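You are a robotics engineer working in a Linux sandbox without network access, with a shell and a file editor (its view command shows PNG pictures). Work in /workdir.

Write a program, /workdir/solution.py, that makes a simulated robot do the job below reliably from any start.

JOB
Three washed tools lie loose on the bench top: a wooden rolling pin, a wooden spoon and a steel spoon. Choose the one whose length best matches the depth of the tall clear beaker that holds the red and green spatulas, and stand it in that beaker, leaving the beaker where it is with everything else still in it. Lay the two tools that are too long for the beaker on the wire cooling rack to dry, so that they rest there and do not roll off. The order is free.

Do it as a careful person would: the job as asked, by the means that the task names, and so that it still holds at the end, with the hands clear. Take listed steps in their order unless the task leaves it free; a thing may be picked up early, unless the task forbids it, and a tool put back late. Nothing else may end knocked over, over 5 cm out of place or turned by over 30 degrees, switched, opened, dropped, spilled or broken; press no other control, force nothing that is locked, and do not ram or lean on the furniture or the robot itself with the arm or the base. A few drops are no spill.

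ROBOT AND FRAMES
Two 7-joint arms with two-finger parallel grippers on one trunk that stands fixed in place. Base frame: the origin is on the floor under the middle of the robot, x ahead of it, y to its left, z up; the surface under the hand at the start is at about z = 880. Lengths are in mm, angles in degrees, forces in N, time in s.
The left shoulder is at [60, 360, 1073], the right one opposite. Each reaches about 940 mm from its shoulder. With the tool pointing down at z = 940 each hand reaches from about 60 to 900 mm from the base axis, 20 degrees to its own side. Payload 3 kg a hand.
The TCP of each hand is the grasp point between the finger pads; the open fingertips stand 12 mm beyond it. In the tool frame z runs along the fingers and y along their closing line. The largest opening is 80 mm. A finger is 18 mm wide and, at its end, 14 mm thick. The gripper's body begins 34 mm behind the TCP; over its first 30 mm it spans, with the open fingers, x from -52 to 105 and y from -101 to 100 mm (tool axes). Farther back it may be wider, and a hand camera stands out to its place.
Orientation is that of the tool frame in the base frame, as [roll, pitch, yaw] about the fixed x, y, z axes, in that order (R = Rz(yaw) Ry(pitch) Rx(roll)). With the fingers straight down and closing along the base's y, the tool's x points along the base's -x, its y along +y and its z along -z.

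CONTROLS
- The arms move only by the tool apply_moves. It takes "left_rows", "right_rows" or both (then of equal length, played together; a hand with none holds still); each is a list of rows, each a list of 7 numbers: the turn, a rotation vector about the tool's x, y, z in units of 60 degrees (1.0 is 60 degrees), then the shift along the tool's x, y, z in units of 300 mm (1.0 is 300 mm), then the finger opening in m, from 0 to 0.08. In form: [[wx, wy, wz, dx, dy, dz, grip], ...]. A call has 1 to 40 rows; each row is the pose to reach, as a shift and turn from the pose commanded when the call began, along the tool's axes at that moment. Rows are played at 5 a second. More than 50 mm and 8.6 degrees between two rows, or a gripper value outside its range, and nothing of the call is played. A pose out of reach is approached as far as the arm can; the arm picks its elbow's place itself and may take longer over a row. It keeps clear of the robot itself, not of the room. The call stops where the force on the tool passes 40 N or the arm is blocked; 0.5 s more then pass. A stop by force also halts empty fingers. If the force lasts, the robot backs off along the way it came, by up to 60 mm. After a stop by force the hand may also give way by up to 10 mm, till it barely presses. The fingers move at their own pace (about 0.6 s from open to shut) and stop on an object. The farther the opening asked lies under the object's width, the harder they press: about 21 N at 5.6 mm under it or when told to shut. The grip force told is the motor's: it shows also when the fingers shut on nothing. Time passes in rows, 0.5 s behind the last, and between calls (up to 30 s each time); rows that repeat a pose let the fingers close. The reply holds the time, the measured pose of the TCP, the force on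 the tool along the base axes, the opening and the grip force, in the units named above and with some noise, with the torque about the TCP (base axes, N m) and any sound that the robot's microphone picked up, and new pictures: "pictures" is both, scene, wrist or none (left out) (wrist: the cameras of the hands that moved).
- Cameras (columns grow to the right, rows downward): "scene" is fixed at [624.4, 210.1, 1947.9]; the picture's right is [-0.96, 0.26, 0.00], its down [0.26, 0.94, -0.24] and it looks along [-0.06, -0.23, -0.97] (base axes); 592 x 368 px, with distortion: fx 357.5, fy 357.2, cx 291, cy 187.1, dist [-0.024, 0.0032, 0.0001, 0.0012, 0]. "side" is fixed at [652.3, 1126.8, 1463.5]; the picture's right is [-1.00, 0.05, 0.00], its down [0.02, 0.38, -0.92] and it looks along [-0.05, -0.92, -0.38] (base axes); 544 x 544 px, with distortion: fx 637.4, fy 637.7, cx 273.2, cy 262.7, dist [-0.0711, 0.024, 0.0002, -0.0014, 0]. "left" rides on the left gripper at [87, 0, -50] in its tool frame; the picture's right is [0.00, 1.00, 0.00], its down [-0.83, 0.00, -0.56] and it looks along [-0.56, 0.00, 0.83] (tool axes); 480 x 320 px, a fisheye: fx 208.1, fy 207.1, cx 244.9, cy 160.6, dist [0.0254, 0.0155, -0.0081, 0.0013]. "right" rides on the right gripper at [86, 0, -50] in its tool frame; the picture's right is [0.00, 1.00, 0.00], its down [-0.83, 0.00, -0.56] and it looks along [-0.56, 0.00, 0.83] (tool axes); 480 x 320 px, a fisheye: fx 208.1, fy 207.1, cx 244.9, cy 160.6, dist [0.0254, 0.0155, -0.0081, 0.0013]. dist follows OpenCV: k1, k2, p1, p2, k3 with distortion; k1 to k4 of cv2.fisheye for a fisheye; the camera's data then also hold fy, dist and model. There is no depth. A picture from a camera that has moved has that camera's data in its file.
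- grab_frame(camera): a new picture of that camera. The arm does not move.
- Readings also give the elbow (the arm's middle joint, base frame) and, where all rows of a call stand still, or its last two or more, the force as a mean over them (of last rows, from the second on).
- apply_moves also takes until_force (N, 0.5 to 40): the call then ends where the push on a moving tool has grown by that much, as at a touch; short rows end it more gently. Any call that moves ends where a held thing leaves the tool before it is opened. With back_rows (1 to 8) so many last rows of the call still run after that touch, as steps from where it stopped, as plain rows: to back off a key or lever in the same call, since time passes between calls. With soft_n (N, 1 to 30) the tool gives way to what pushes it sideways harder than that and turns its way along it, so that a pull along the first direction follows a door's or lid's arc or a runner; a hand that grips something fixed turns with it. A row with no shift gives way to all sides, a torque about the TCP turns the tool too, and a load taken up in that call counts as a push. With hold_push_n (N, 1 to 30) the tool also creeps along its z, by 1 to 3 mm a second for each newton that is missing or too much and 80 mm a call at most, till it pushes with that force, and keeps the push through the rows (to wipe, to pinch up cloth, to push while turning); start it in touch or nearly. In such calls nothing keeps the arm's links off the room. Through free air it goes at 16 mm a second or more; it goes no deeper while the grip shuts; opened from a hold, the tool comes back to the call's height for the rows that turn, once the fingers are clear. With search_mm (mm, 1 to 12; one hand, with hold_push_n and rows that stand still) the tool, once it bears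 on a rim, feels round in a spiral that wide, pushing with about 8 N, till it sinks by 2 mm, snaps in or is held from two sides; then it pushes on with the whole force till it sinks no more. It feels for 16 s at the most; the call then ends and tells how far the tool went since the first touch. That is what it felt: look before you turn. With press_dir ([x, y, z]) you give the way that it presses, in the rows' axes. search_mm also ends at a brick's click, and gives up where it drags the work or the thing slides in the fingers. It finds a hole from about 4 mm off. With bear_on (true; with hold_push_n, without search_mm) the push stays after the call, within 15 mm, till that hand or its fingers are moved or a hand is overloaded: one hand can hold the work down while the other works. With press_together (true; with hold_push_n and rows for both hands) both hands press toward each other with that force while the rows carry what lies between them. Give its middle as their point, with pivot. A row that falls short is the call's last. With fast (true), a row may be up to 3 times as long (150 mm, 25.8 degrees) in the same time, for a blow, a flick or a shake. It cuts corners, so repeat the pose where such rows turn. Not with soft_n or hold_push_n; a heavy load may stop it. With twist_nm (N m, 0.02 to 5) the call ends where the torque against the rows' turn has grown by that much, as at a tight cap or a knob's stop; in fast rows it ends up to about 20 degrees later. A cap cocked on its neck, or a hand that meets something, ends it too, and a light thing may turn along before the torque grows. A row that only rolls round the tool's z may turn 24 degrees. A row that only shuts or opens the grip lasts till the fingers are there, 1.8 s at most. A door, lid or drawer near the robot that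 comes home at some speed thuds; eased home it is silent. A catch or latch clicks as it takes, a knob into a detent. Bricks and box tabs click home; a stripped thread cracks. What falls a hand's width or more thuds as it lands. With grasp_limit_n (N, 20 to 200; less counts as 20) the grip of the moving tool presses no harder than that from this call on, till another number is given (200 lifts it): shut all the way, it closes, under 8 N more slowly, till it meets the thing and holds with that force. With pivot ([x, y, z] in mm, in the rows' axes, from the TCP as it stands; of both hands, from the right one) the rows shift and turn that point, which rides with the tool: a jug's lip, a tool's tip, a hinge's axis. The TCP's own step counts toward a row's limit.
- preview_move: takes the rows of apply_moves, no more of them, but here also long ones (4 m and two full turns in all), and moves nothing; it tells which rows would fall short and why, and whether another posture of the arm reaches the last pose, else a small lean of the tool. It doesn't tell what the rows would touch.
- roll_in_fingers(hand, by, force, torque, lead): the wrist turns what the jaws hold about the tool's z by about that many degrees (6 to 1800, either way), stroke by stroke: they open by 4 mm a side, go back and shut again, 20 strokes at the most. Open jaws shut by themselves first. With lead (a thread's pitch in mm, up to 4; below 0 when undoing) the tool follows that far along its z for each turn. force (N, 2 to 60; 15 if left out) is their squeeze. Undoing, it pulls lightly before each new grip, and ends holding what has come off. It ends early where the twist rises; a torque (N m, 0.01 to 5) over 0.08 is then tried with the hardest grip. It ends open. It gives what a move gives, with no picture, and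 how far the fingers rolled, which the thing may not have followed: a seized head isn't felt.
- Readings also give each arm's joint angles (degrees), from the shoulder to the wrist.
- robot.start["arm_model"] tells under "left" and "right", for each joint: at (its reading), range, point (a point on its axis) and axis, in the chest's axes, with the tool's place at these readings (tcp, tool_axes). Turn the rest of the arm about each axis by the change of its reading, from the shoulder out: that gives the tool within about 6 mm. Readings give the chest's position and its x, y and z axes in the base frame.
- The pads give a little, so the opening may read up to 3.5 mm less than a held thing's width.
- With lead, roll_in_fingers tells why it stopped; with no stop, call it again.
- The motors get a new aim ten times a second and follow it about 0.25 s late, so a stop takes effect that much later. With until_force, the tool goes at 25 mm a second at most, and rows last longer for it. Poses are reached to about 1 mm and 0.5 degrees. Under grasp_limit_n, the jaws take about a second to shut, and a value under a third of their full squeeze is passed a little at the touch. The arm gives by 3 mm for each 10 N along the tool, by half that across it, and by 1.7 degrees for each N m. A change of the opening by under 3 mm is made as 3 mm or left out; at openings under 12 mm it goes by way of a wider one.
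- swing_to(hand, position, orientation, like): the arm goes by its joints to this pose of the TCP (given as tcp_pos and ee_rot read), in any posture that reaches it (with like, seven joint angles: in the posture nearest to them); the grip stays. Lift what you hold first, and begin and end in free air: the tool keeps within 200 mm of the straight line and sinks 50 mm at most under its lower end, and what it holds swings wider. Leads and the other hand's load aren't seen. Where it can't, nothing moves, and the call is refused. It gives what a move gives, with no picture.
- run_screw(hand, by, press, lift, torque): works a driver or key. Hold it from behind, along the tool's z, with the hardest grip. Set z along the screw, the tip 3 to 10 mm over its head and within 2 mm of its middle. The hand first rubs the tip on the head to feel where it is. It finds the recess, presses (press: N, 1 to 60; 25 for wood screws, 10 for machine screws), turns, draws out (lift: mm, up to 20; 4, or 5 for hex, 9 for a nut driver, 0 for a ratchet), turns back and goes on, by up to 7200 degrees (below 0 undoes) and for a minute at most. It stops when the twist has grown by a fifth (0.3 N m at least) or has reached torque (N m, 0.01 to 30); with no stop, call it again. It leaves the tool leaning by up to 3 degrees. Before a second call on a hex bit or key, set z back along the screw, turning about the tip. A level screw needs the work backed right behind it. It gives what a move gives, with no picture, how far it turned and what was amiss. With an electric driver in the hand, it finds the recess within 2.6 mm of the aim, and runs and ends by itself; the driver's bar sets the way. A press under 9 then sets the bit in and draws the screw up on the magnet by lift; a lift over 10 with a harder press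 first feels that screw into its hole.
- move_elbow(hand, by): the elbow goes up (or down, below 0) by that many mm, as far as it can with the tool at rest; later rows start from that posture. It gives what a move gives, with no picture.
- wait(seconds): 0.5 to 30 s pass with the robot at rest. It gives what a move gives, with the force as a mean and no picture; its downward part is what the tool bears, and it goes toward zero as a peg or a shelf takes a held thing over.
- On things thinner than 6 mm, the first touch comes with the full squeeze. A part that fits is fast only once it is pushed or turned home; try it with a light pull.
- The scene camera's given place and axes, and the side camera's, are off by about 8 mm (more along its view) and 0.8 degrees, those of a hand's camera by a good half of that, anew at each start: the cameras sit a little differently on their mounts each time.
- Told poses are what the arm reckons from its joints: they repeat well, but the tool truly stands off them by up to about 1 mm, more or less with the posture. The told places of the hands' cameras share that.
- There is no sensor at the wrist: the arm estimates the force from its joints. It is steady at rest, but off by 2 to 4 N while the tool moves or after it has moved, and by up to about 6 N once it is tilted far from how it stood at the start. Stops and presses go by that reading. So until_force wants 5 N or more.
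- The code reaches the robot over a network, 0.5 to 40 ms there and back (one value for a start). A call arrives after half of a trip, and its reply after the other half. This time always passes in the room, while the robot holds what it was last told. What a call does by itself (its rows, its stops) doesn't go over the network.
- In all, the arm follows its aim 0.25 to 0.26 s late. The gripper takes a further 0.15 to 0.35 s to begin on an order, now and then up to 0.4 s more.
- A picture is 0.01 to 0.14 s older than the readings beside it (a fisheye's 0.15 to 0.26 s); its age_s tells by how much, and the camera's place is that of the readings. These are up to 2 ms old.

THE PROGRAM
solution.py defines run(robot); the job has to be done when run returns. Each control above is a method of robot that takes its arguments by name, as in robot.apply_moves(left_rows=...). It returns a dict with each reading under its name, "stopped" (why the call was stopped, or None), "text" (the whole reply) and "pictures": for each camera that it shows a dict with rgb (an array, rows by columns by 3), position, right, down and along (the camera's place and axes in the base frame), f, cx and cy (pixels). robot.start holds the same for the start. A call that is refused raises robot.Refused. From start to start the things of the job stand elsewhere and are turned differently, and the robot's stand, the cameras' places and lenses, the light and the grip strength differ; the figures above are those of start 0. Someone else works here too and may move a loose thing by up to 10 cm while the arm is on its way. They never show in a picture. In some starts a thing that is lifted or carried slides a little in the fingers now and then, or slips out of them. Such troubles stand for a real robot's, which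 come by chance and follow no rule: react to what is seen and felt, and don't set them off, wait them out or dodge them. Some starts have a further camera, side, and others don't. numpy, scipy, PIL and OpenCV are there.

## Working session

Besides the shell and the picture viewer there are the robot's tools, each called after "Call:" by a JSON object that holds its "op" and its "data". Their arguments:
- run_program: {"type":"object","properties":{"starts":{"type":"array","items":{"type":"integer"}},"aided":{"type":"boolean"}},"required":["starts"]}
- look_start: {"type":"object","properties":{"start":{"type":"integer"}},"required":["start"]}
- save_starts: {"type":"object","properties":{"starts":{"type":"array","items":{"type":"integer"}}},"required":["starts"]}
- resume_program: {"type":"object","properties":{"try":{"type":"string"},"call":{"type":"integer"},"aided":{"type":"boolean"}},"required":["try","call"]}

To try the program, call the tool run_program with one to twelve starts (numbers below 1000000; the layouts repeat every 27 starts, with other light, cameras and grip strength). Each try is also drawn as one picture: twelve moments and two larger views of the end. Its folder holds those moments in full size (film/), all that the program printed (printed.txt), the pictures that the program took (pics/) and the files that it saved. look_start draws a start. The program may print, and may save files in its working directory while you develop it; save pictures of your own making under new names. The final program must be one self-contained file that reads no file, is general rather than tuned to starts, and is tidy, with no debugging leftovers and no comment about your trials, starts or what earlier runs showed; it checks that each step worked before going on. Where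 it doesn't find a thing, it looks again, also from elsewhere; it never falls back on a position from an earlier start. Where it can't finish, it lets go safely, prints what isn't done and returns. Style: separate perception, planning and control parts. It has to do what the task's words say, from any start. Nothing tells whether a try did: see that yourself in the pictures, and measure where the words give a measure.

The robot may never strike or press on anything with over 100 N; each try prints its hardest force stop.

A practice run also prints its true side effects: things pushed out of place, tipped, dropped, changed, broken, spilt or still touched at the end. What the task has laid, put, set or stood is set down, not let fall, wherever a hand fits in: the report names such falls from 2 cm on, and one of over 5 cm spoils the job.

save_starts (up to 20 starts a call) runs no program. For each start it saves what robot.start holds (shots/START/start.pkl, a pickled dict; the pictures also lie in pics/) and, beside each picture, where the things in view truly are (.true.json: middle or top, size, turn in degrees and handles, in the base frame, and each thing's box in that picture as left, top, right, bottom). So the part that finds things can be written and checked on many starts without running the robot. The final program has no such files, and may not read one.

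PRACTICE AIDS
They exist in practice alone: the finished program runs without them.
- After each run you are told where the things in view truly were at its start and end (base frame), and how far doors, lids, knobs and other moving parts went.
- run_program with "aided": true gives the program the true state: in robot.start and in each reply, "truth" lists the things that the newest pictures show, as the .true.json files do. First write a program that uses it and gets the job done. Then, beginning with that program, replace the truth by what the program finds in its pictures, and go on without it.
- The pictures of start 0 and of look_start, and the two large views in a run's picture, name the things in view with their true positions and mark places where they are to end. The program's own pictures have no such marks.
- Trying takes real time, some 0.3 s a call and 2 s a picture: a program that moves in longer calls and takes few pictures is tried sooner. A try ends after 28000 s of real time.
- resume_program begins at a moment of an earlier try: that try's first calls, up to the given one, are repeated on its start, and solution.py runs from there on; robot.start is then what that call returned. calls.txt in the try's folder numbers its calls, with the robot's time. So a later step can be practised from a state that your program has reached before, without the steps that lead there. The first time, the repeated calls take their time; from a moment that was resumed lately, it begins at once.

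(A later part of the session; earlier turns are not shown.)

View /tmp/m.png

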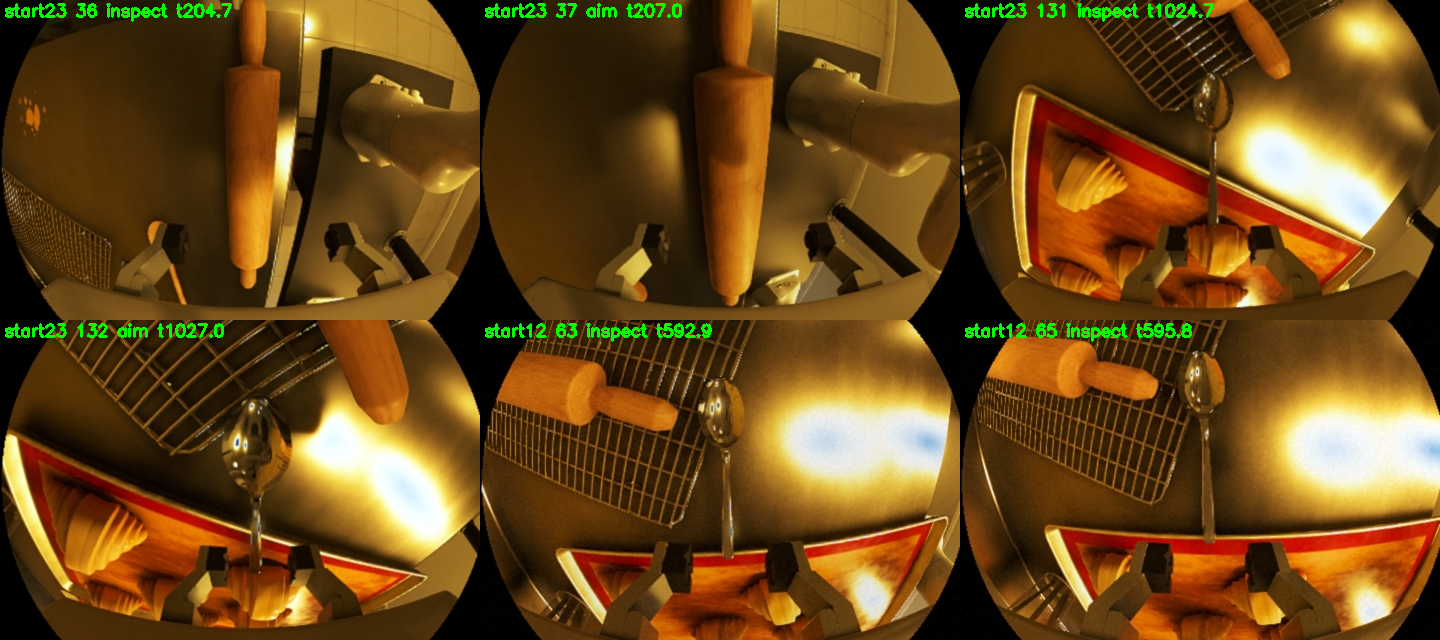

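```bash
cd /workdir; wc -l src/*.py; cat src/a_head.py src/b1_view.py
```

```text
  284 src/a_head.py
  250 src/b1_view.py
  247 src/b2_bench.py
  105 src/b3_beaker.py
  117 src/b4_eyes.py
  369 src/c_plan.py
  474 src/d_control.py
 1846 total
"""Stand the washed tool that fits in the tall beaker and lay the two longer ones on the rack.

Lengths are in mm and angles in degrees, in the robot's base frame. The file has four parts:
geometry, perception, planning and control.
"""
import contextlib
import copy
import itertools
import math
import warnings
from collections import Counter
from dataclasses import dataclass, field, replace
from functools import cached_property

import cv2
import numpy as np
from scipy.spatial.transform import Rotation

# --------------------------------------------------------------------------------------------
# Geometry
# --------------------------------------------------------------------------------------------

UP = np.array([0.0, 0.0, 1.0])
BENCH_Z = 880.0
RACK_HEIGHT = 18.0
RACK_SIZE = (400.0, 260.0)
TRAY_RIM = 20.0
BEAKER_HEIGHT = 172.0
BEAKER_RADIUS = 54.5
RIM_BAND = 9.0
FINGERTIP = 12.0
BOWL = 65.0  # from the steel spoon's middle to that of its bowl
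RIGHT_SHOULDER = np.array([60.0, -360.0, 1073.0])


def heading(angle):
    """The level unit vector at this angle from the base's x."""
    return np.array([math.cos(math.radians(angle)), math.sin(math.radians(angle)), 0.0])


def bearing(vector):
    return math.degrees(math.atan2(vector[1], vector[0]))


def wrap(angle, period=360.0):
    return (angle + period / 2) % period - period / 2


def level_distance(a, b):
    return math.hypot(a[0] - b[0], a[1] - b[1])


def at_height(point, z):
    return np.array([point[0], point[1], z], dtype=float)


@dataclass(frozen=True, eq=False)
class Pose:
    """A hand's pose. With no tilt and roll the fingers point down and the camera looks toward az.

    tilt leans the fingers toward az and roll toward az + 90. az is not wrapped, so that it also
    tells which way round the wrist has turned.
    """
    at: np.ndarray
    az: float
    tilt: float = 0.0
    roll: float = 0.0

    @cached_property
    def axes(self):
        turn = Rotation.from_euler("ZXY", [self.az, self.roll, -self.tilt], degrees=True)
        return turn.as_matrix() @ np.diag([-1.0, 1.0, -1.0])

    def moved(self, shift):
        return replace(self, at=self.at + shift)

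    def backed(self, distance):
        return self.moved(-distance * self.axes[:, 2])

    def raised_to(self, z):
        return replace(self, at=at_height(self.at, z))

    def toward(self, other, share):
        return Pose(self.at + share * (other.at - self.at),
                    self.az + share * (other.az - self.az),
                    self.tilt + share * (other.tilt - self.tilt),
                    self.roll + share * (other.roll - self.roll))

    def steps_to(self, other, step, turn):
        """Poses on the straight way to the other, at most a step and a turn apart."""
        swing = math.hypot(abs(other.az - self.az) + abs(other.roll - self.roll),
                           other.tilt - self.tilt)
        count = math.ceil(max(np.linalg.norm(other.at - self.at) / step, swing / turn, 1e-3))
        return [self.toward(other, (k + 1) / count) for k in range(count)]


@dataclass(frozen=True, eq=False)
class Place:
    """How a thing lies: the point under its middle, its long axis and how well it was seen."""
    at: np.ndarray
    yaw: float
    pitch: float = 0.0
    score: float = 0.0

    @cached_property
    def axes(self):
        return Rotation.from_euler("ZY", [self.yaw, -self.pitch], degrees=True).as_matrix()

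    def point(self, along=0.0, across=0.0, up=0.0):
        return self.world((along, across, up))

    def local(self, points):
        """Points of the base frame as (along, across, up)."""
        return (np.asarray(points) - self.at) @ self.axes

    def world(self, points):
        return np.asarray(points) @ self.axes.T + self.at


@dataclass(frozen=True, eq=False)
class Tool:
    """A washed tool.

    Its profile has rows of (place along it, half width, height of that edge); joints are the
    rows at which its handles and its body or bowl meet.
    """
    name: str
    profile: tuple
    joints: tuple
    wooden: bool
    top: float
    grip_places: tuple
    grip_widths: tuple
    opening: float

    @property
    def length(self):
        return self.profile[-1][0] - self.profile[0][0]

    @property
    def period(self):
        """The turn after which it looks the same again."""
        return 180.0 if self.profile[1][0] == -self.profile[-2][0] else 360.0

    @cached_property
    def parts(self):
        cuts = (0, *self.joints, len(self.profile) - 1)
        return [np.array(self.profile[a:b + 1], dtype=float) for a, b in zip(cuts, cuts[1:])]

    def section(self, along):
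        """Half width and height at these places along the tool."""
        places, halves, heights = np.array(self.profile, dtype=float).T
        return np.interp(along, places, halves), np.interp(along, places, heights)

    @cached_property
    def underside(self):
        """Points of its outline, at the height of its underside there."""
        along = np.linspace(-self.length / 2, self.length / 2, int(self.length / 14))
        half, height = self.section(along)
        low = np.maximum(height - np.maximum(half, 4.0), 0.0)
        return np.concatenate([np.column_stack([along, side * half, low]) for side in (-1, 1)])

    def blocks(self, place):
        """Boxes round its stretches as it lies at this place."""
        blocks = []
        for (a, half_a, high_a), (b, half_b, high_b) in zip(self.profile, self.profile[1:]):
            half, middle = max(half_a, half_b), place.point((a + b) / 2)
            top = middle[2] + min(max(high_a, high_b) + half, self.top)
            blocks.append(Block(Place(middle, place.yaw), b - a, 2 * half, top))
        return blocks


ROLLING_PIN = Tool(
    "rolling pin",
    ((-210, 7, 27.5), (-202, 11, 27.5), (-165, 12, 27.5), (-133, 10, 27.5), (-130, 26, 27.5),
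     (-120, 27.5, 27.5), (120, 27.5, 27.5), (130, 26, 27.5), (133, 10, 27.5), (165, 12, 27.5),
     (202, 11, 27.5), (210, 7, 27.5)),
    joints=(4, 7), wooden=True, top=55.0, grip_places=(0.0,), grip_widths=(49.0, 60.0),
    opening=80.0)
WOODEN_SPOON = Tool(
    "wooden spoon",
    ((-149.5, 2, 6.5), (-143, 6.2, 6.5), (64, 4.7, 7), (74, 12, 9), (84, 18, 11), (97, 22.5, 12),
     (110, 24, 12), (127, 21.5, 12), (140, 15, 12), (149.5, 5, 12)),
    joints=(2,), wooden=True, top=16.0, grip_places=(15.0, -15.0, 45.0, -45.0),
    grip_widths=(7.0, 17.0), opening=40.0)
STEEL_SPOON = Tool(
    "steel spoon",
    ((-94.5, 3, 4), (-90, 6, 3.5), (-70, 6, 3), (-50, 5.3, 5), (-30, 4.5, 8), (5, 3.2, 13),
     (29, 3.2, 15), (33, 6, 14), (39, 13, 13), (48, 17.5, 13), (60, 19.5, 13), (74, 17.5, 14),
     (85, 12.5, 15), (92, 6.5, 16), (94.5, 2, 16)),
    joints=(6,), wooden=False, top=18.0, grip_places=(5.5, 17.0, -20.0, -50.0),
    grip_widths=(1.5, 14.0), opening=34.0)
TOOLS = (STEEL_SPOON, ROLLING_PIN, WOODEN_SPOON)


@dataclass(frozen=True, eq=False)
class Beaker:
    """rim is the middle of its mouth; az runs away from the robot, between the two spatulas."""
    rim: np.ndarray
    radius: float
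    az: float
    handle_tips: tuple
    score: float

    @property
    def floor_z(self):
        return BENCH_Z + 4.0

    @property
    def depth(self):
        return self.rim[2] - self.floor_z


@dataclass(frozen=True, eq=False)
class Upright:
    """A hanging spoon: its two ends, and the side (+1 left, -1 right) that its hollow faces."""
    top: np.ndarray
    tip: np.ndarray
    facing: int
    score: float


@dataclass(frozen=True, eq=False)
class Block:
    """An upright box that the hands have to keep out of."""
    place: Place
    length: float
    width: float
    top: float

    def distance(self, points):
        local = self.place.local(points)
        beside = np.abs(local[..., :2]) - (self.length / 2, self.width / 2)
        above = np.asarray(points)[..., 2] - self.top
        return np.maximum(beside.max(axis=-1), above)

    @property
    def corners(self):
        return self.place.world([(a * self.length / 2, b * self.width / 2, 0.0)
                                 for a in (-1, 1) for b in (-1, 1)])


def ground(points, blocks, margin):
    """The height of what lies under points, or within margin of being under them."""
    flat = np.asarray(points) * (1, 1, 0)
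    heights = np.full(flat.shape[:-1], BENCH_Z)
    for block in blocks:
        heights = np.where(block.distance(flat) < margin, np.maximum(heights, block.top), heights)
    return heights


@dataclass
class Scene:
    """What is known of the bench."""
    tools: dict = field(default_factory=dict)
    rack: Place = None
    trays: list = field(default_factory=list)
    beaker: Beaker = None

    @property
    def left_edge(self):
        """The y at which the trays end the open bench."""
        return self.trays[0].corners[::2, 1].mean() if self.trays else 150.0

    @property
    def bearers(self):
        """The raised things that a tool may lie on."""
        return [Block(self.rack, *RACK_SIZE, BENCH_Z + RACK_HEIGHT)] + self.trays[:1]

    def obstacles(self, but):
        """All things but the rack and one tool."""
        blocks = list(self.trays)
        if self.beaker:
            top = max(tip[2] for tip in self.beaker.handle_tips)
            blocks.append(Block(Place(self.beaker.rim, self.beaker.az), 120.0, 150.0, top))
        return blocks + self.other_tools(but)

    def other_tools(self, but):
        return [block for tool, place in self.tools.items() if tool is not but
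                for block in tool.blocks(place)]


class Setback(Exception):
    """A step did not work; the job looks round again and goes on from what it sees."""


# --------------------------------------------------------------------------------------------
# Perception
# --------------------------------------------------------------------------------------------

# The light side face of a finger, as (x, distance out from the pad, z) in the tool frame.
FINGER_FACE = np.array([(10.2, 17.7, -20.8), (9.0, 9.7, -3.0), (9.0, 9.7, 12.0), (9.0, 14.0, 12.0),
                        (9.6, 14.8, -3.6), (11.0, 24.6, -20.7), (10.7, 25.0, -31.0)])


def blur(image, sigma):
    return cv2.GaussianBlur(image, (0, 0), sigma)


def ramp(values, low, high):
    return np.clip((values - low) / (high - low), 0.0, 1.0)


def prominence(image, gain, window):
    """How far an image stands above the median of its surroundings; gain sets the fineness."""
    levels = np.clip(128 + gain * (image - np.median(image)), 0, 255).astype(np.uint8)
    return (levels.astype(np.float32) - cv2.medianBlur(levels, window)) / gain


def best_fit(score, guess, spread, samples=300, rounds=7):
    """Maximises score, which rates many rows of parameters at once, by a narrowing search."""
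    random = np.random.default_rng(0)
    best, spread = np.array(guess, dtype=float), np.array(spread, dtype=float)
    for _ in range(rounds):
        trials = best + spread * random.uniform(-1, 1, (samples, len(best)))
        trials[0] = best
        rates = score(trials)
        best, spread = trials[np.argmax(rates)], 0.55 * spread
    return best, float(rates.max())


def best_of(findings):
    return max(findings, key=lambda finding: finding.score)


class View:
    """A picture with its camera's model and the maps that the finders read."""

    def __init__(self, picture, hand=None):
        """hand is (TCP, tool axes, opening) for a camera that rides on a gripper."""
        self.rgb = picture["rgb"].astype(np.float32)
        self.position = np.array(picture["position"], dtype=float)
        self.axes = np.array([picture["right"], picture["down"], picture["along"]], dtype=float)
        self.focal = np.array([picture["f"], picture.get("fy", picture["f"])])
        self.centre = np.array([picture["cx"], picture["cy"]])
        self.dist = np.append(picture.get("dist", ()), np.zeros(5))
        self.fisheye = picture.get("model") == "fisheye"
        self.hand = hand

    def project(self, points):
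        """Pixels of points of the base frame; far outside the picture for points behind it."""
        local = ((np.asarray(points) - self.position) @ self.axes.T).astype(np.float32)
        x, y, z = local[..., 0], local[..., 1], local[..., 2]
        k = self.dist.astype(np.float32)
        if self.fisheye:
            radius = np.hypot(x, y) + 1e-6
            angle = np.arctan2(radius, z)
            a2 = angle * angle
            scale = angle * (1 + a2 * (k[0] + a2 * (k[1] + a2 * (k[2] + a2 * k[3])))) / radius
            u, v, seen = x * scale, y * scale, angle < 1.08
        else:
            x, y = x / np.maximum(z, 1.0), y / np.maximum(z, 1.0)
            r2 = x * x + y * y
            scale = 1 + r2 * (k[0] + r2 * (k[1] + r2 * k[4]))
            u = x * scale + 2 * k[2] * x * y + k[3] * (r2 + 2 * x * x)
            v = y * scale + k[2] * (r2 + 2 * y * y) + 2 * k[3] * x * y
            seen = (z > 1.0) & (r2 < 2.0)
        pixels = np.stack([u, v], axis=-1) * self.focal + self.centre
        return np.where(seen[..., None], pixels, -1e3).astype(np.float32)

    @staticmethod
    def read(image, pixels):
        """The image's values at an array of pixels; zero outside it."""
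        flat = pixels.reshape(-1, pixels.shape[-2], 2)
        values = cv2.remap(image, flat, None, cv2.INTER_LINEAR)
        return values.reshape(pixels.shape[:-1] + image.shape[2:])

    def sample(self, image, points):
        return self.read(image, self.project(points))

    @cached_property
    def room(self):
        """1 where the picture shows the room, 0 on its border and on the camera's own gripper."""
        mask = np.zeros(self.rgb.shape[:2], np.float32)
        mask[3:-3, 3:-3] = 1
        if self.hand:
            at, axes, opening = self.hand
            parts = [[(x, side * (opening / 2 + y), z) for x in (-11, 12)
                      for y, z in ((-1, 14), (16, 14), (-1, -5), (27, -20), (27, -34), (8, -34))]
                     for side in (-1, 1)]
            parts += [[(x, y + dy, -32) for x in (-30, 34) for dy in (0, 10)]
                      for y in range(-100, 100, 10)]
            for part in parts:
                self._blank(mask, np.array(part) @ axes.T + at)
            mask[-24:] = 0
        return mask

    def _blank(self, mask, corners):
        pixels = self.project(corners)
        pixels = pixels[pixels[:, 0] > -500]
        if len(pixels) > 2:
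            cv2.fillConvexPoly(mask, cv2.convexHull(pixels.round().astype(np.int32)), 0)

    def without(self, blocks):
        """The same view, with what lies in or behind these boxes left out."""
        view = copy.copy(self)
        view.room = self.room.copy()
        for block in blocks:
            self._blank(view.room, [at_height(corner, z) for corner in block.corners
                                    for z in (block.place.at[2], block.top)])
        return view

    def since(self, earlier):
        """The same view, in which only detail counts that an earlier one from here did not show."""
        now, then, near = blur(self.light, 0.6), blur(earlier.light, 0.6), np.ones((3, 3))
        now -= blur(np.clip(now - then, -0.1, 0.1), 25.0)
        drift = cv2.calcOpticalFlowFarneback(100 * now, 100 * then, None, 0.5, 2, 61, 3, 5, 1.1, 0)
        pixels = np.dstack(np.indices(now.shape, np.float32)[::-1])
        then = self.read(then, pixels + drift.clip(-3.0, 3.0))
        change = np.maximum(now - cv2.dilate(then, near), cv2.erode(then, near) - now)
        fresh = blur(ramp(change, 0.02, 0.1), 0.8)
        view = copy.copy(self)
        view.busy = self.busy * fresh
        view.surface = np.dstack([self.surface[..., :2], view.busy])
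        view.edges = {sigma: slopes * cv2.dilate(fresh, near)[..., None]
                      for sigma, slopes in self.edges.items()}
        return view

    @cached_property
    def light(self):
        """Brightness on a logarithmic scale, so that edges count alike in shade and in glare."""
        return np.log(self.rgb[..., :2].mean(axis=-1) + 25.0)

    @cached_property
    def redness(self):
        red, green = blur(self.rgb[..., 0], 0.7), blur(self.rgb[..., 1], 0.7)
        return (red - green) / (red + green + 40.0)

    @cached_property
    def tint(self):
        """How much redder than its surroundings a narrow thing is; below zero for a green one."""
        return self.room * prominence(self.redness, 400.0, 31)

    @cached_property
    def red(self):
        return blur(ramp(self.tint, 0.05, 0.2), 1.2)

    @cached_property
    def green(self):
        return blur(ramp(-self.tint, 0.012, 0.045), 1.2)

    @cached_property
    def glints(self):
        """1 on thin light lines."""
        return self.room * blur(ramp(self.ridges, self.grain, self.grain + 0.03), 0.8)

    @cached_property
    def dark_lines(self):
        return self.room * blur(ramp(-prominence(self.light, 80.0, 17), 0.02, 0.2), 0.8)

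    @cached_property
    def warmth(self):
        """How much more orange than the steel bench, which has the colour of the light."""
        red, green = self.rgb[..., 0], self.rgb[..., 1]
        return blur((red - green) / (0.5 * (red + green) + 130.0), 0.6)

    @cached_property
    def ridges(self):
        return blur(self.light, 0.8) - blur(self.light, 1.8)

    @cached_property
    def grain(self):
        """The strength of the ridges on smooth surfaces."""
        energy = blur(np.abs(self.ridges), 3.0)
        return max(float(np.percentile(energy[blur(self.room, 4.0) > 0.99], 25)), 0.002)

    @cached_property
    def busy(self):
        """0 on smooth surfaces, 1 on fine detail."""
        return ramp(blur(np.abs(self.ridges), 1.0), 1.3 * self.grain, 1.3 * self.grain + 0.022)

    @cached_property
    def surface(self):
        """Warmth, light and detail, each in units of the step from the bench to a tool."""
        return np.dstack([self.warmth / 0.05, blur(self.light, 0.6) / 0.35, self.busy])

    def _slopes(self, image, sigma, floor):
        smooth = blur(image, sigma)
        slope = np.dstack([cv2.Sobel(smooth, -1, 1, 0), cv2.Sobel(smooth, -1, 0, 1)]) / 8
        return slope / (np.linalg.norm(slope, axis=-1, keepdims=True) + floor / sigma)

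    @cached_property
    def edges(self):
        """Gradients of light and of warmth, each at most 1 long, at a coarse and a fine scale."""
        return {sigma: np.dstack([self._slopes(self.light, sigma, 0.012 + self.grain),
                                  self._slopes(self.warmth, sigma, 0.008)])
                for sigma in (2.0, 0.9)}

    def crossings(self, points, tangents, sigma):
        """How well the picture's edges follow a curve, point by point.

        Returns the fit of edges of any kind, the rise of light and of warmth toward the curve's
        left as seen from the camera, and whether each point is in view.
        """
        pixels = self.project(points)
        along = self.project(points + 0.5 * tangents) - pixels
        along /= np.linalg.norm(along, axis=-1, keepdims=True) + 1e-9
        tx, ty = along[..., 0], along[..., 1]
        slope = self.read(self.edges[sigma], pixels)
        light = slope[..., 0] * ty - slope[..., 1] * tx
        warmth = slope[..., 2] * ty - slope[..., 3] * tx
        fit = np.abs(light) - np.abs(slope[..., 0] * tx + slope[..., 1] * ty)
        return fit, light, warmth, self.read(self.room, pixels)


def along_polyline(corners, step):
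    """Evenly spaced points on a polyline, with its unit tangents there."""
    corners = np.asarray(corners, dtype=float)
    sides = np.diff(corners, axis=0)
    lengths = np.linalg.norm(sides, axis=1)
    ends = np.cumsum(lengths)
    run = np.arange(step / 2, ends[-1], step)
    index = np.searchsorted(ends, run)
    tangents = sides[index] / lengths[index, None]
    return corners[index + 1] - (ends[index] - run)[:, None] * tangents, tangents


def mount_error(view):
    """How far a hand's camera sits from its told place, in tool axes, judged by the fingers."""
    points, tangents = along_polyline(FINGER_FACE, 1.5)
    at, axes, opening = view.hand

    def score(shifts, sigma):
        total = 0.0
        for side in (-1, 1):
            face = (points + (0, opening / 2, 0)) * (1, side, 1) - shifts[:, None]
            fit, light, _, _ = view.crossings(face @ axes.T + at,
                                              (tangents * (1, side, 1)) @ axes.T, sigma)
            total += (fit - side * light).mean(axis=1) / 2
        return total

    shift, _ = best_fit(lambda s: score(s, 2.0), np.zeros(3), (12, 10, 12), 2500, 3)
    shift, rate = best_fit(lambda s: score(s, 0.9), shift, (3, 2, 3), 500, 6)
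    return shift if rate > 1.0 else np.zeros(3)
```

```bash
cd /workdir; cat src/b2_bench.py
```

```text
class TopView:
    """A level patch of the room as seen from straight above, merged from several views."""

    def __init__(self, views, low, high, z, step):
        self.views, self.low, self.step = views, np.array(low[:2], dtype=float), step
        ticks = [np.arange(low[k], high[k], step) for k in (0, 1)]
        self.points = np.stack(np.meshgrid(*ticks, [z], indexing="ij"), axis=-1)[:, :, 0]
        self.pixels = [view.project(self.points) for view in views]
        self.weights = [(view.read(view.room, pixels) > 0.99)
                        * (300.0 / np.linalg.norm(self.points - view.position, axis=-1)) ** 6
                        for view, pixels in zip(views, self.pixels)]
        self.seen = sum(self.weights) > 1e-3

    def merged(self, feature):
        """The named map of the views, each counting most where it is nearest."""
        total = sum(weight * view.read(getattr(view, feature), pixels)
                    for view, pixels, weight in zip(self.views, self.pixels, self.weights))
        return (self.seen * total / (sum(self.weights) + 1e-9)).astype(np.float32)

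    def free_of(self, blocks, margin):
        free = self.seen.copy()
        flat = self.points * (1, 1, 0)
        for block in blocks:
            free &= block.distance(flat) > margin
        return free

    def excess(self, feature, free, gain):
        """How far a map stands above the level of the bench around it; gain sets the fineness."""
        values = self.merged(feature)
        usual = np.median(values[free]) if free.any() else 0.0
        levels = np.clip(128 + gain * free * (values - usual), 0, 255).astype(np.uint8)
        around = cv2.medianBlur(levels, int(100 / self.step) * 2 + 1)
        return free * (levels.astype(np.float32) - around) / gain

    def matches(self, evidence, parts, free, period, count):
        """The best places where the evidence fills each part of a shape and is missing around it.

        A part has rows of (place along the shape, half width). What lies beyond the shape's ends
        counts most, so that a long edge is not taken for a handle.
        """
        rim = 22.0
        reach = int((max(np.hypot(*part[:, :2].T).max() for part in parts) + rim) / self.step)
        ticks = np.arange(-reach, reach + 1) * self.step
        cells = np.stack(np.meshgrid(ticks, ticks, [0.0], indexing="ij"), axis=-1)[:, :, 0]
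        evidence = (free * evidence).astype(np.float32)
        best, best_yaw = np.full(free.shape, -1.0), np.zeros(free.shape)
        for yaw in np.arange(0.0, period, 5.0):
            along, across, _ = np.moveaxis(Place(np.zeros(3), yaw).local(cells), -1, 0)
            gaps = np.array([np.maximum(np.abs(across) - np.interp(along, *part[:, :2].T),
                                        np.maximum(part[0, 0] - along, along - part[-1, 0]))
                             for part in parts])
            beyond = (np.abs(across) < 5.0) & (gaps.min(axis=0) > 9.0)
            around = (gaps.min(axis=0) > 5.0) + 14.0 * beyond
            rates = []
            for gap in gaps:
                inside, ring = gap < 1.0, around * (gap < rim)
                kernel = (inside / inside.sum() - ring / ring.sum()).astype(np.float32)
                rates.append(cv2.filter2D(evidence, -1, kernel, borderType=cv2.BORDER_CONSTANT))
            rate = (np.min(rates, axis=0) + np.mean(rates, axis=0)) / 2
            best_yaw[rate > best] = yaw
            best = np.maximum(best, rate)
        places = []
        for _ in range(count):
            peak = np.unravel_index(np.argmax(best), best.shape)
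            places.append(Place(self.points[peak], best_yaw[peak], score=float(best[peak])))
            best[np.linalg.norm(self.points - self.points[peak], axis=-1) < 30.0] = -1.0
        return places


def find_trays(top):
    """The baking trays, known by their red liners, as one low box and one for what they hold.

    The boxes lie along the nearest liner's right border and run on to the patch's near side.
    """
    red = cv2.morphologyEx((top.merged("redness") > 0.5).astype(np.uint8), cv2.MORPH_CLOSE,
                           np.ones((5, 5), np.uint8))
    count, labels, stats, _ = cv2.connectedComponentsWithStats(red)
    large = [k for k in range(1, count) if stats[k, 2:4].min() * top.step > 200.0]
    if not large:
        return []
    sure, liners = top.points[np.isin(labels, large)], top.points[red > 0]
    liners = liners[(liners[:, 0] <= sure[:, 0].max()) & (liners[:, 1] > sure[:, 1].min() - 40.0)]

    def border(yaw):
        across = liners @ heading(yaw + 90)
        return (across < np.percentile(across, 0.2) + 12.0).sum()

    frame = Place(BENCH_Z * UP, max(np.arange(-12.0, 12.1, 0.5), key=border))
    low, high = np.percentile(frame.local(liners), (0.2, 99.9), axis=0)[:, :2]
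    low[0] = min(low[0], top.low[0])
    place, (length, width) = Place(frame.point(*(low + high) / 2), frame.yaw), high - low
    return [Block(place, length + 2 * TRAY_RIM, width + 2 * TRAY_RIM, BENCH_Z + 26.0),
            Block(place, length - 40.0, width - 40.0, BENCH_Z + 75.0)]


def placed(points, poses):
    """A shape's points at many poses, which are rows of (x, y, z, yaw, pitch)."""
    turns = Rotation.from_euler("ZY", poses[:, 3:5] * (1, -1), degrees=True).as_matrix()
    return np.einsum("nij,kj->nki", turns, points) + poses[:, None, :3]


def fit_rack(views, guess, spread):
    """Lays the rack's frame on the outermost wires in the pictures."""
    half_length, half_width = np.array(RACK_SIZE) / 2 - 2.0
    corners = [(a * half_length, b * half_width, RACK_HEIGHT - 2.0)
               for a, b in ((1, 1), (-1, 1), (-1, -1), (1, -1), (1, 1))]
    frame, tangents = along_polyline(corners, 12.0)
    inward = np.cross(UP, tangents)

    def score(poses):
        total, seen = 0.0, 0.0
        for view in views:
            wire, inner, outer = (view.project(placed(frame + shift * inward, poses))
                                  for shift in (0.0, 7.0, -9.0))
            shown = view.read(view.room, inner) * view.read(view.room, outer)
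            fit = (view.read(view.glints, wire) + view.read(view.busy, inner)
                   - view.read(view.glints, outer) - view.read(view.busy, outer))
            total, seen = total + (shown * fit).sum(axis=1) / 2, seen + shown.sum(axis=1)
        return total / np.maximum(seen, len(frame) / 2)

    pose, rate = best_fit(score, (*guess.at[:2], BENCH_Z, guess.yaw, 0.0),
                          (spread, spread, 0.0, 4.0, 0.0), 200)
    return Place(pose[:3], pose[3], score=rate)


def find_rack(top, blocks):
    """The wire rack: a patch of fine detail of the rack's size."""
    length, width = RACK_SIZE
    halves = [np.array([(a, width / 2), (a + length / 2, width / 2)]) for a in (-length / 2, 0.0)]
    guesses = top.matches(top.merged("busy"), halves, top.free_of(blocks, 5.0), 180.0, 6)
    return best_of(fit_rack(top.views, guess, 18.0) for guess in guesses)


def resting(tool, place, blocks):
    """The place with the height and pitch that the tool takes on the things under it.

    A spoon whose handle is seen to be higher than that leans on something, and keeps its pitch.
    """
    level = Place(at_height(place.at, BENCH_Z), place.yaw)
    along = tool.underside[:, 0]
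    rise = ground(level.world(tool.underside), blocks, -5.0) - BENCH_Z - tool.underside[:, 2]
    behind, ahead = along < 0, along > 0
    slopes = (rise[ahead] - rise[behind, None]) / (along[ahead] - along[behind, None])
    lifts = rise[behind, None] - slopes * along[behind, None]
    slope = slopes[np.unravel_index(np.argmax(lifts), lifts.shape)]
    if may_lean(tool, place):
        slope = min(slope, math.sin(math.radians(place.pitch)))
    return replace(place, at=level.point(up=max((rise - slope * along).max(), 0.0)),
                   pitch=math.degrees(math.asin(np.clip(slope, -0.8, 0.8))))


def may_lean(tool, place):
    return not tool.wooden and place.pitch < -4.0


def silhouette(edge, tangents, side, eye):
    """One side's outline of a round tool in its own frame, and which of it the eye can see."""
    along, half, height = edge.T
    toward = np.array([0.0, eye[1], eye[2] - height[0]])
    distance = np.linalg.norm(toward)
    toward /= distance
    aside = side * np.cross(toward, (1.0, 0.0, 0.0))
    sine = np.clip((half + tangents[:, 1] / tangents[:, 0] * (eye[0] - along)) / distance, -1, 1)
    offsets = np.outer(half * sine, toward) + np.outer(half * np.sqrt(1 - sine ** 2), aside)
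    body = along[half > 0.9 * half.max()]
    shoulder = np.clip(along, body[0], body[-1])
    passed = (along - shoulder) / (along - eye[0] + 1e-6)
    hidden = (passed > 0) & (np.hypot(passed * distance + half * sine, half) < half.max() + 4.0)
    ahead = side * (tangents * (1, 0, 0) + np.outer(tangents[:, 1], aside))
    return edge * (1, 0, 1) + offsets, ahead, ~hidden & (np.abs(sine) < 1)


def outline_rates(tool, views, poses, sigma):
    """How well the tool's outline, at each of many poses, follows the edges in the pictures."""
    pieces = [along_polyline(part, 4.0) for part in tool.parts]
    edge, tangents = (np.concatenate(arrays) for arrays in zip(*pieces))
    members = np.repeat(np.eye(len(pieces)), [len(points) for points, _ in pieces], axis=0)
    members *= 1.0 + 2.0 * np.abs(tangents[:, 1:2])
    seen = 0.1 * members.sum(axis=0)
    total = 0.35 * seen
    for view, side in itertools.product(views, (-1, 1)):
        points, ahead, bare = edge * (1, side, 1), tangents * (side, 1, side), True
        if tool is ROLLING_PIN:
            eye = Place(poses[0, :3], poses[0, 3]).local(view.position)
            points, ahead, bare = silhouette(edge, tangents, side, eye)
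        world = placed(points, poses)
        fit, light, warmth, shown = view.crossings(world, placed(points + ahead, poses) - world,
                                                   sigma)
        outward = placed(points + np.cross(UP, ahead), poses) - world
        contrast = (view.sample(view.surface, world - 3.0 * outward)
                    - view.sample(view.surface, world + 7.0 * outward))
        warmer, lighter, busier = np.moveaxis(contrast.clip(-1.0, 1.0), -1, 0)
        if tool.wooden:
            fit = 0.25 * fit + 0.375 * np.maximum(warmer - warmth, lighter - light)
        else:
            fit = 0.6 * fit + 0.4 * busier
        weight = bare * shown * (400.0 / np.linalg.norm(world - view.position, axis=-1)) ** 2
        total, seen = total + (weight * fit) @ members, seen + weight @ members
    rates = total / seen
    return 0.7 * rates.mean(axis=1) + 0.3 * rates.min(axis=1)


def fit_tool(tool, views, guess, spread):
    """Lays the tool's outline on the pictures, near a guess; a leaning spoon turns on its bowl."""
    def standing(poses):
        lift = BOWL * (np.sin(np.radians(guess.pitch)) - np.sin(np.radians(poses[:, 4])))
        return poses + np.outer(lift, (0, 0, 1, 0, 0))

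    pose = np.array([*guess.at, guess.yaw, guess.pitch])
    reach = np.array([spread, spread, 0.0, 4.0, 8.0 * may_lean(tool, guess)])
    for sigma, share in ((2.0, 1.0), (0.9, 0.4)):
        pose, rate = best_fit(lambda poses: outline_rates(tool, views, standing(poses), sigma),
                              pose, share * reach, 160, 4)
    return Place(standing(pose[None])[0, :3], pose[3], pose[4], rate)


def tool_candidates(tool, views, low, high, scene):
    """Places in a patch of the bench that look like the tool, with scores of about 0 to 1."""
    larger = [block for other, place in scene.tools.items() if other.length > tool.length
              for block in other.blocks(place)]
    views, blocks = [view.without(larger) for view in views], larger + scene.trays
    top = TopView(views, low, high, BENCH_Z + tool.top / 2 + 4.0, max(tool.length / 100, 3.0))
    if tool.wooden:
        free = top.free_of(blocks, 6.0)
        evidence = np.maximum(ramp(top.excess("warmth", free, 500.0), 0.015, 0.07),
                              ramp(top.excess("light", free, 80.0), 0.15, 0.55))
    else:
        free = top.free_of(blocks + scene.bearers, 6.0)
        evidence = top.merged("busy")
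    for guess in top.matches(evidence, tool.parts, free, tool.period, 5):
        place = fit_tool(tool, views, resting(tool, guess, scene.bearers), 10.0)
        yield replace(resting(tool, place, scene.bearers), score=(guess.score + place.score) / 2)


def dropped_candidates(tool, views, low, high, scene):
    """Places of a spoon that is new in the views, with its handle lying or leaning on anything."""
    top = TopView(views, low, high, BENCH_Z + 22.0, 3.0)
    bowl, free = tool.parts[-1] - (BOWL, 0.0, 0.0), top.free_of(scene.other_tools(tool), 4.0)
    for spot in top.matches(top.merged("busy"), [bowl], free, 180.0, 5):
        guesses = [resting(tool, Place(spot.at - BOWL * heading(yaw), yaw, pitch), scene.bearers)
                   for yaw in range(0, 360, 5) for pitch in (0.0, -12.0, -22.0, -32.0)]
        poses = np.array([(*guess.at, guess.yaw, guess.pitch) for guess in guesses])
        rates = outline_rates(tool, views, poses, 2.0)
        place = best_of(fit_tool(tool, views, guesses[k], 12.0) for k in np.argsort(-rates)[:3])
        yield replace(resting(tool, place, scene.bearers), score=(spot.score + place.score) / 2)
```

```bash
cd /workdir; cat src/b3_beaker.py src/b4_eyes.py
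```

```text
def beaker_guess(views, low, high, blocks):
    """Searches a patch for a ring of light with a red and a green handle rising from it."""
    rim_z, radius = BENCH_Z + BEAKER_HEIGHT, BEAKER_RADIUS
    top = TopView(views, low, high, rim_z - RIM_BAND / 2, 3.0)
    above = [TopView(views, low, high, rim_z + rise, top.step) for rise in (15, 35, 55, 70)]
    red, green = (np.mean([layer.merged(colour) for layer in above], axis=0)
                  for colour in ("red", "green"))
    glints = top.merged("glints")

    def beside(image, angle, distance):
        shift = -distance * heading(angle)[:2] / top.step
        return np.roll(image, shift.round().astype(int), axis=(0, 1))

    angles = np.arange(0.0, 360.0, 7.5)
    ring = np.mean([beside(glints, angle, radius) - 0.7 * beside(glints, angle, radius + 10)
                    for angle in angles], axis=0).clip(0.0) * top.free_of(blocks, 30.0)
    red, green = (cv2.dilate(colour, np.ones((3, 3))) for colour in (red, green))
    rates = np.array([ring * beside(red, angle + 90, radius) * beside(green, angle - 90, radius)
                      for angle in angles]) ** (1 / 3)
    turn, row, column = np.unravel_index(np.argmax(rates), rates.shape)
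    rim, az = at_height(top.points[row, column], rim_z), wrap(angles[turn], 180.0)
    tips = tuple(rim + radius * heading(angles[turn] + side) + 80.0 * UP for side in (90, -90))
    return Beaker(rim, radius, az, tips, rates.max())


def fit_rim(views, guess, free):
    """The middle and radius of the rim; its height and radius may vary by free."""
    circle = np.array([heading(angle) for angle in range(0, 360, 5)])

    def score(trials):
        points = trials[:, None, :3] + trials[:, None, 3:] * circle - RIM_BAND / 2 * UP
        return np.mean([view.sample(view.glints, points).mean(axis=1) for view in views], axis=0)

    fit, rate = best_fit(score, (*guess.rim, guess.radius), (10.0, 10.0, free, free / 4), 400)
    return fit[:3], fit[3], rate


def fit_handle(views, colour, rim, radius, tip):
    """The tip of a spatula's handle that leans on the rim, and how well it was seen."""
    shares = np.linspace(0.15, 1.25, 23)[:, None]
    signs = np.where(shares[:, 0] < 1.0, 1.0, -1.0)

    def ends(trials):
        angles = np.radians(trials[:, :1] + trials[:, 1:2] * (0.0, 1.0))
        reach = radius - 6.0 + trials[:, 2:3] * (0.0, 1.0)
        return rim + np.stack([reach * np.cos(angles), reach * np.sin(angles),
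                               trials[:, 3:4] * (0.0, 1.0)], axis=-1)

    def score(trials):
        line = ends(trials)
        points = line[:, :1] + shares * (line[:, 1:] - line[:, :1])
        return np.mean([view.sample(getattr(view, colour), points) @ signs for view in views],
                       axis=0) / (signs > 0).sum()

    fit, rate = best_fit(score, (bearing(tip - rim), 0.0, 10.0, 80.0), (25.0, 8.0, 10.0, 20.0))
    return ends(fit[None])[0, 1], rate


def fit_beaker(views, guess, free):
    rim, radius, rate = fit_rim(views, guess, free)
    (red, red_rate), (green, green_rate) = (
        fit_handle(views, colour, rim, radius, tip)
        for colour, tip in zip(("red", "green"), guess.handle_tips))
    az = wrap(bearing(red - green) - 90.0, 180.0)
    return Beaker(rim, radius, az, (red, green), min(rate, red_rate, green_rate))


def fit_upright(view, tool, frame, along, end_shown):
    """A spoon that hangs bowl down from some fingers, seen edge-on.

    The frame stands at the fingers, with its z down the spoon and its y across the picture;
    along is where they are thought to hold it. With end_shown the handle rises free above them.
    """
    end = -tool.length / 2
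    places = np.arange(end - 15.0, 0.0, 2.0) if end_shown else np.arange(along + 16.0, 28.0, 2.0)
    weights = np.where(places < end, -1.0, 1.0) / (places >= end).sum()
    _, across, down = frame.axes.T

    def line(trials, places, facing):
        slide, aside, slope = trials.T[..., None]
        arch = tool.section(places)[1] - tool.section(along)[1]
        return (frame.at + (aside + facing * arch + slope * (places - along))[..., None] * across
                + (places - along + slide)[..., None] * down)

    fits = []
    for facing in (-1, 1):
        spread = (16.0, 9.0, 0.2) if end_shown else (0.0, 2.0, 0.2)
        fit, rate = best_fit(lambda t: view.sample(view.dark_lines, line(t, places, facing))
                             @ weights, np.zeros(3), spread, 1200)
        fits.append(Upright(*line(fit[None], np.array([end, -end]), facing)[0], facing, rate))
    return best_of(fits)


def newcomer_rate(before, after, beaker):
    """How clearly a new upright line shows in the beaker's upper part, in like pictures."""
    across = heading(bearing(beaker.rim - after.position) + 90)
    ends = np.array(list(itertools.product(np.arange(-50.0, 51.0, 1.5), repeat=2)))
    shares = np.linspace(0.0, 1.0, 20)
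    aside = ends[:, :1] + shares * (ends[:, 1:] - ends[:, :1])
    points = beaker.rim + aside[..., None] * across + (55.0 * shares - 45.0)[:, None] * UP
    known = cv2.dilate(before.dark_lines, np.ones((3, 3)))
    fresh = after.sample(after.dark_lines, points) - before.sample(known, points)
    return float(fresh.mean(axis=1).max())


class Eyes:
    """Takes pictures with the hands' cameras and keeps the scene up to date with them."""

    CLEAR_WOOD, CLEAR_STEEL, CLEAR_BEAKER = 0.6, 0.56, 0.55
    SEEN_TOOL, SEEN_DROPPED, SEEN_CLOSE, SEEN_LEANING, SEEN_RACK = 0.45, 0.35, 0.4, 0.3, 0.25
    SEEN_BEAKER, SEEN_UPRIGHT, SEEN_NEWCOMER = 0.4, 0.35, 0.3

    def __init__(self, robot, scene):
        self.robot, self.scene = robot, scene
        self.mounts = {}
        self.doubted = []

    def look(self, arm):
        picture = self.robot.grab_frame(camera=arm.side)["pictures"][arm.side]
        view = View(picture, (arm.at, arm.axes, arm.width))
        if arm.side not in self.mounts:
            self.mounts[arm.side] = mount_error(view)
        view.position += arm.axes @ self.mounts[arm.side]
        return view

    def _open_bench(self):
        return (170.0, self.scene.left_edge - 680.0), (1050.0, self.scene.left_edge + 40.0)

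    def trays(self, views):
        top = TopView(views, (150.0, -300.0), (1000.0, 1000.0), BENCH_Z + 4.0, 4.0)
        self.scene.trays = find_trays(top) or self.scene.trays

    def rack(self, views):
        """Finds the rack, first where it was; returns whether it was seen."""
        rack = self.scene.rack and fit_rack(views, self.scene.rack, 10.0)
        if not rack or rack.score < self.SEEN_RACK:
            top = TopView(views, *self._open_bench(), BENCH_Z + RACK_HEIGHT, 4.0)
            rack = find_rack(top, self.scene.trays)
        if rack.score >= self.SEEN_RACK:
            self.scene.rack = rack
        return rack.score >= self.SEEN_RACK

    def is_clear(self, tool):
        place = self.scene.tools.get(tool)
        return bool(place) and place.score >= (self.CLEAR_WOOD if tool.wooden else self.CLEAR_STEEL)

    def tools(self, views, wanted):
        """Searches for those tools that are not clear yet; returns whether all are clear then."""
        tools = self.scene.tools
        for tool in sorted(wanted, key=lambda tool: -tool.length):
            if not self.is_clear(tool):
                places = tool_candidates(tool, views, *self._open_bench(), self.scene)
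                place = self._likeliest(tool, places)
                if place.score >= (tools[tool].score if tool in tools else self.SEEN_TOOL):
                    tools[tool] = place
        return all(self.is_clear(tool) for tool in wanted)

    def dropped(self, tool, views, earlier):
        """Searches for a spoon among what has changed since earlier views from the same poses."""
        views, edge = [view.since(old) for view, old in zip(views, earlier)], self.scene.left_edge
        place = self._likeliest(tool, dropped_candidates(
            tool, views, (300.0, edge - 520.0), (980.0, edge + 80.0), self.scene))
        if place.score >= self.SEEN_DROPPED:
            self.scene.tools[tool] = place

    def _likeliest(self, tool, places):
        def doubts(place):
            return sum(other is tool and level_distance(place.at, at) < 30.0
                       for other, at in self.doubted)

        return best_of(replace(place, score=place.score - 0.08 * doubts(place)) for place in places)

    def doubt(self, tool):
        """Notes that the tool was not where it seemed to be, so that other places come first."""
        self.doubted.append((tool, self.scene.tools[tool].at))

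    def track(self, tool, view):
        """Finds a tool again from close by; returns how far it has moved, infinite if unseen."""
        known = self.scene.tools[tool]
        place = fit_tool(tool, [view], known, 10.0)
        if place.score < (0.7 if tool.wooden else 0.5) and not may_lean(tool, known):
            slid = best_of(fit_tool(tool, [view], replace(known, at=known.point(along)), 15.0)
                           for along in (-90, -60, -30, 0, 30, 60, 90))
            place = slid if slid.score > place.score + 0.05 else place
        if place.score < (self.SEEN_LEANING if may_lean(tool, known) else self.SEEN_CLOSE):
            return math.inf
        self.scene.tools[tool] = place = resting(tool, place, self.scene.bearers)
        along, across, _ = known.local(place.at)
        return math.hypot(max(abs(along) - 15.0, 0.0), across) + abs(place.yaw - known.yaw)

    def neighbours(self, tool, view):
        """Sharpens the places of the tools that lie near one."""
        for other, known in self.scene.tools.items():
            if other is not tool and level_distance(known.at, self.scene.tools[tool].at) < 250.0:
                place = fit_tool(other, [view], known, 8.0)
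                if place.score > (0.7 if other.wooden else 0.5):
                    self.scene.tools[other] = place

    def spot_beaker(self, view):
        """The thing in a picture that looks most like the beaker."""
        guess = beaker_guess([view], (450.0, -300.0), (1060.0, 800.0), self.scene.trays)
        return fit_beaker([view], guess, 0.0)

    def measure_beaker(self, views, guess):
        """Measures the beaker in close pictures; returns whether it was seen."""
        beaker = fit_beaker(views, guess, 12.0)
        if beaker.score >= self.SEEN_BEAKER:
            self.scene.beaker = beaker
        return beaker.score >= self.SEEN_BEAKER

    def beaker_in_place(self, view):
        rim, _, rate = fit_rim([view], self.scene.beaker, 0.0)
        return rate >= 0.3 and level_distance(rim, self.scene.beaker.rim) < 10.0

    def upright(self, view, tool, frame, along, end_shown):
        upright = fit_upright(view, tool, frame, along, end_shown)
        return upright if upright.score >= self.SEEN_UPRIGHT else None

    def newcomer(self, before, after):
        return newcomer_rate(before, after, self.scene.beaker) >= self.SEEN_NEWCOMER
```

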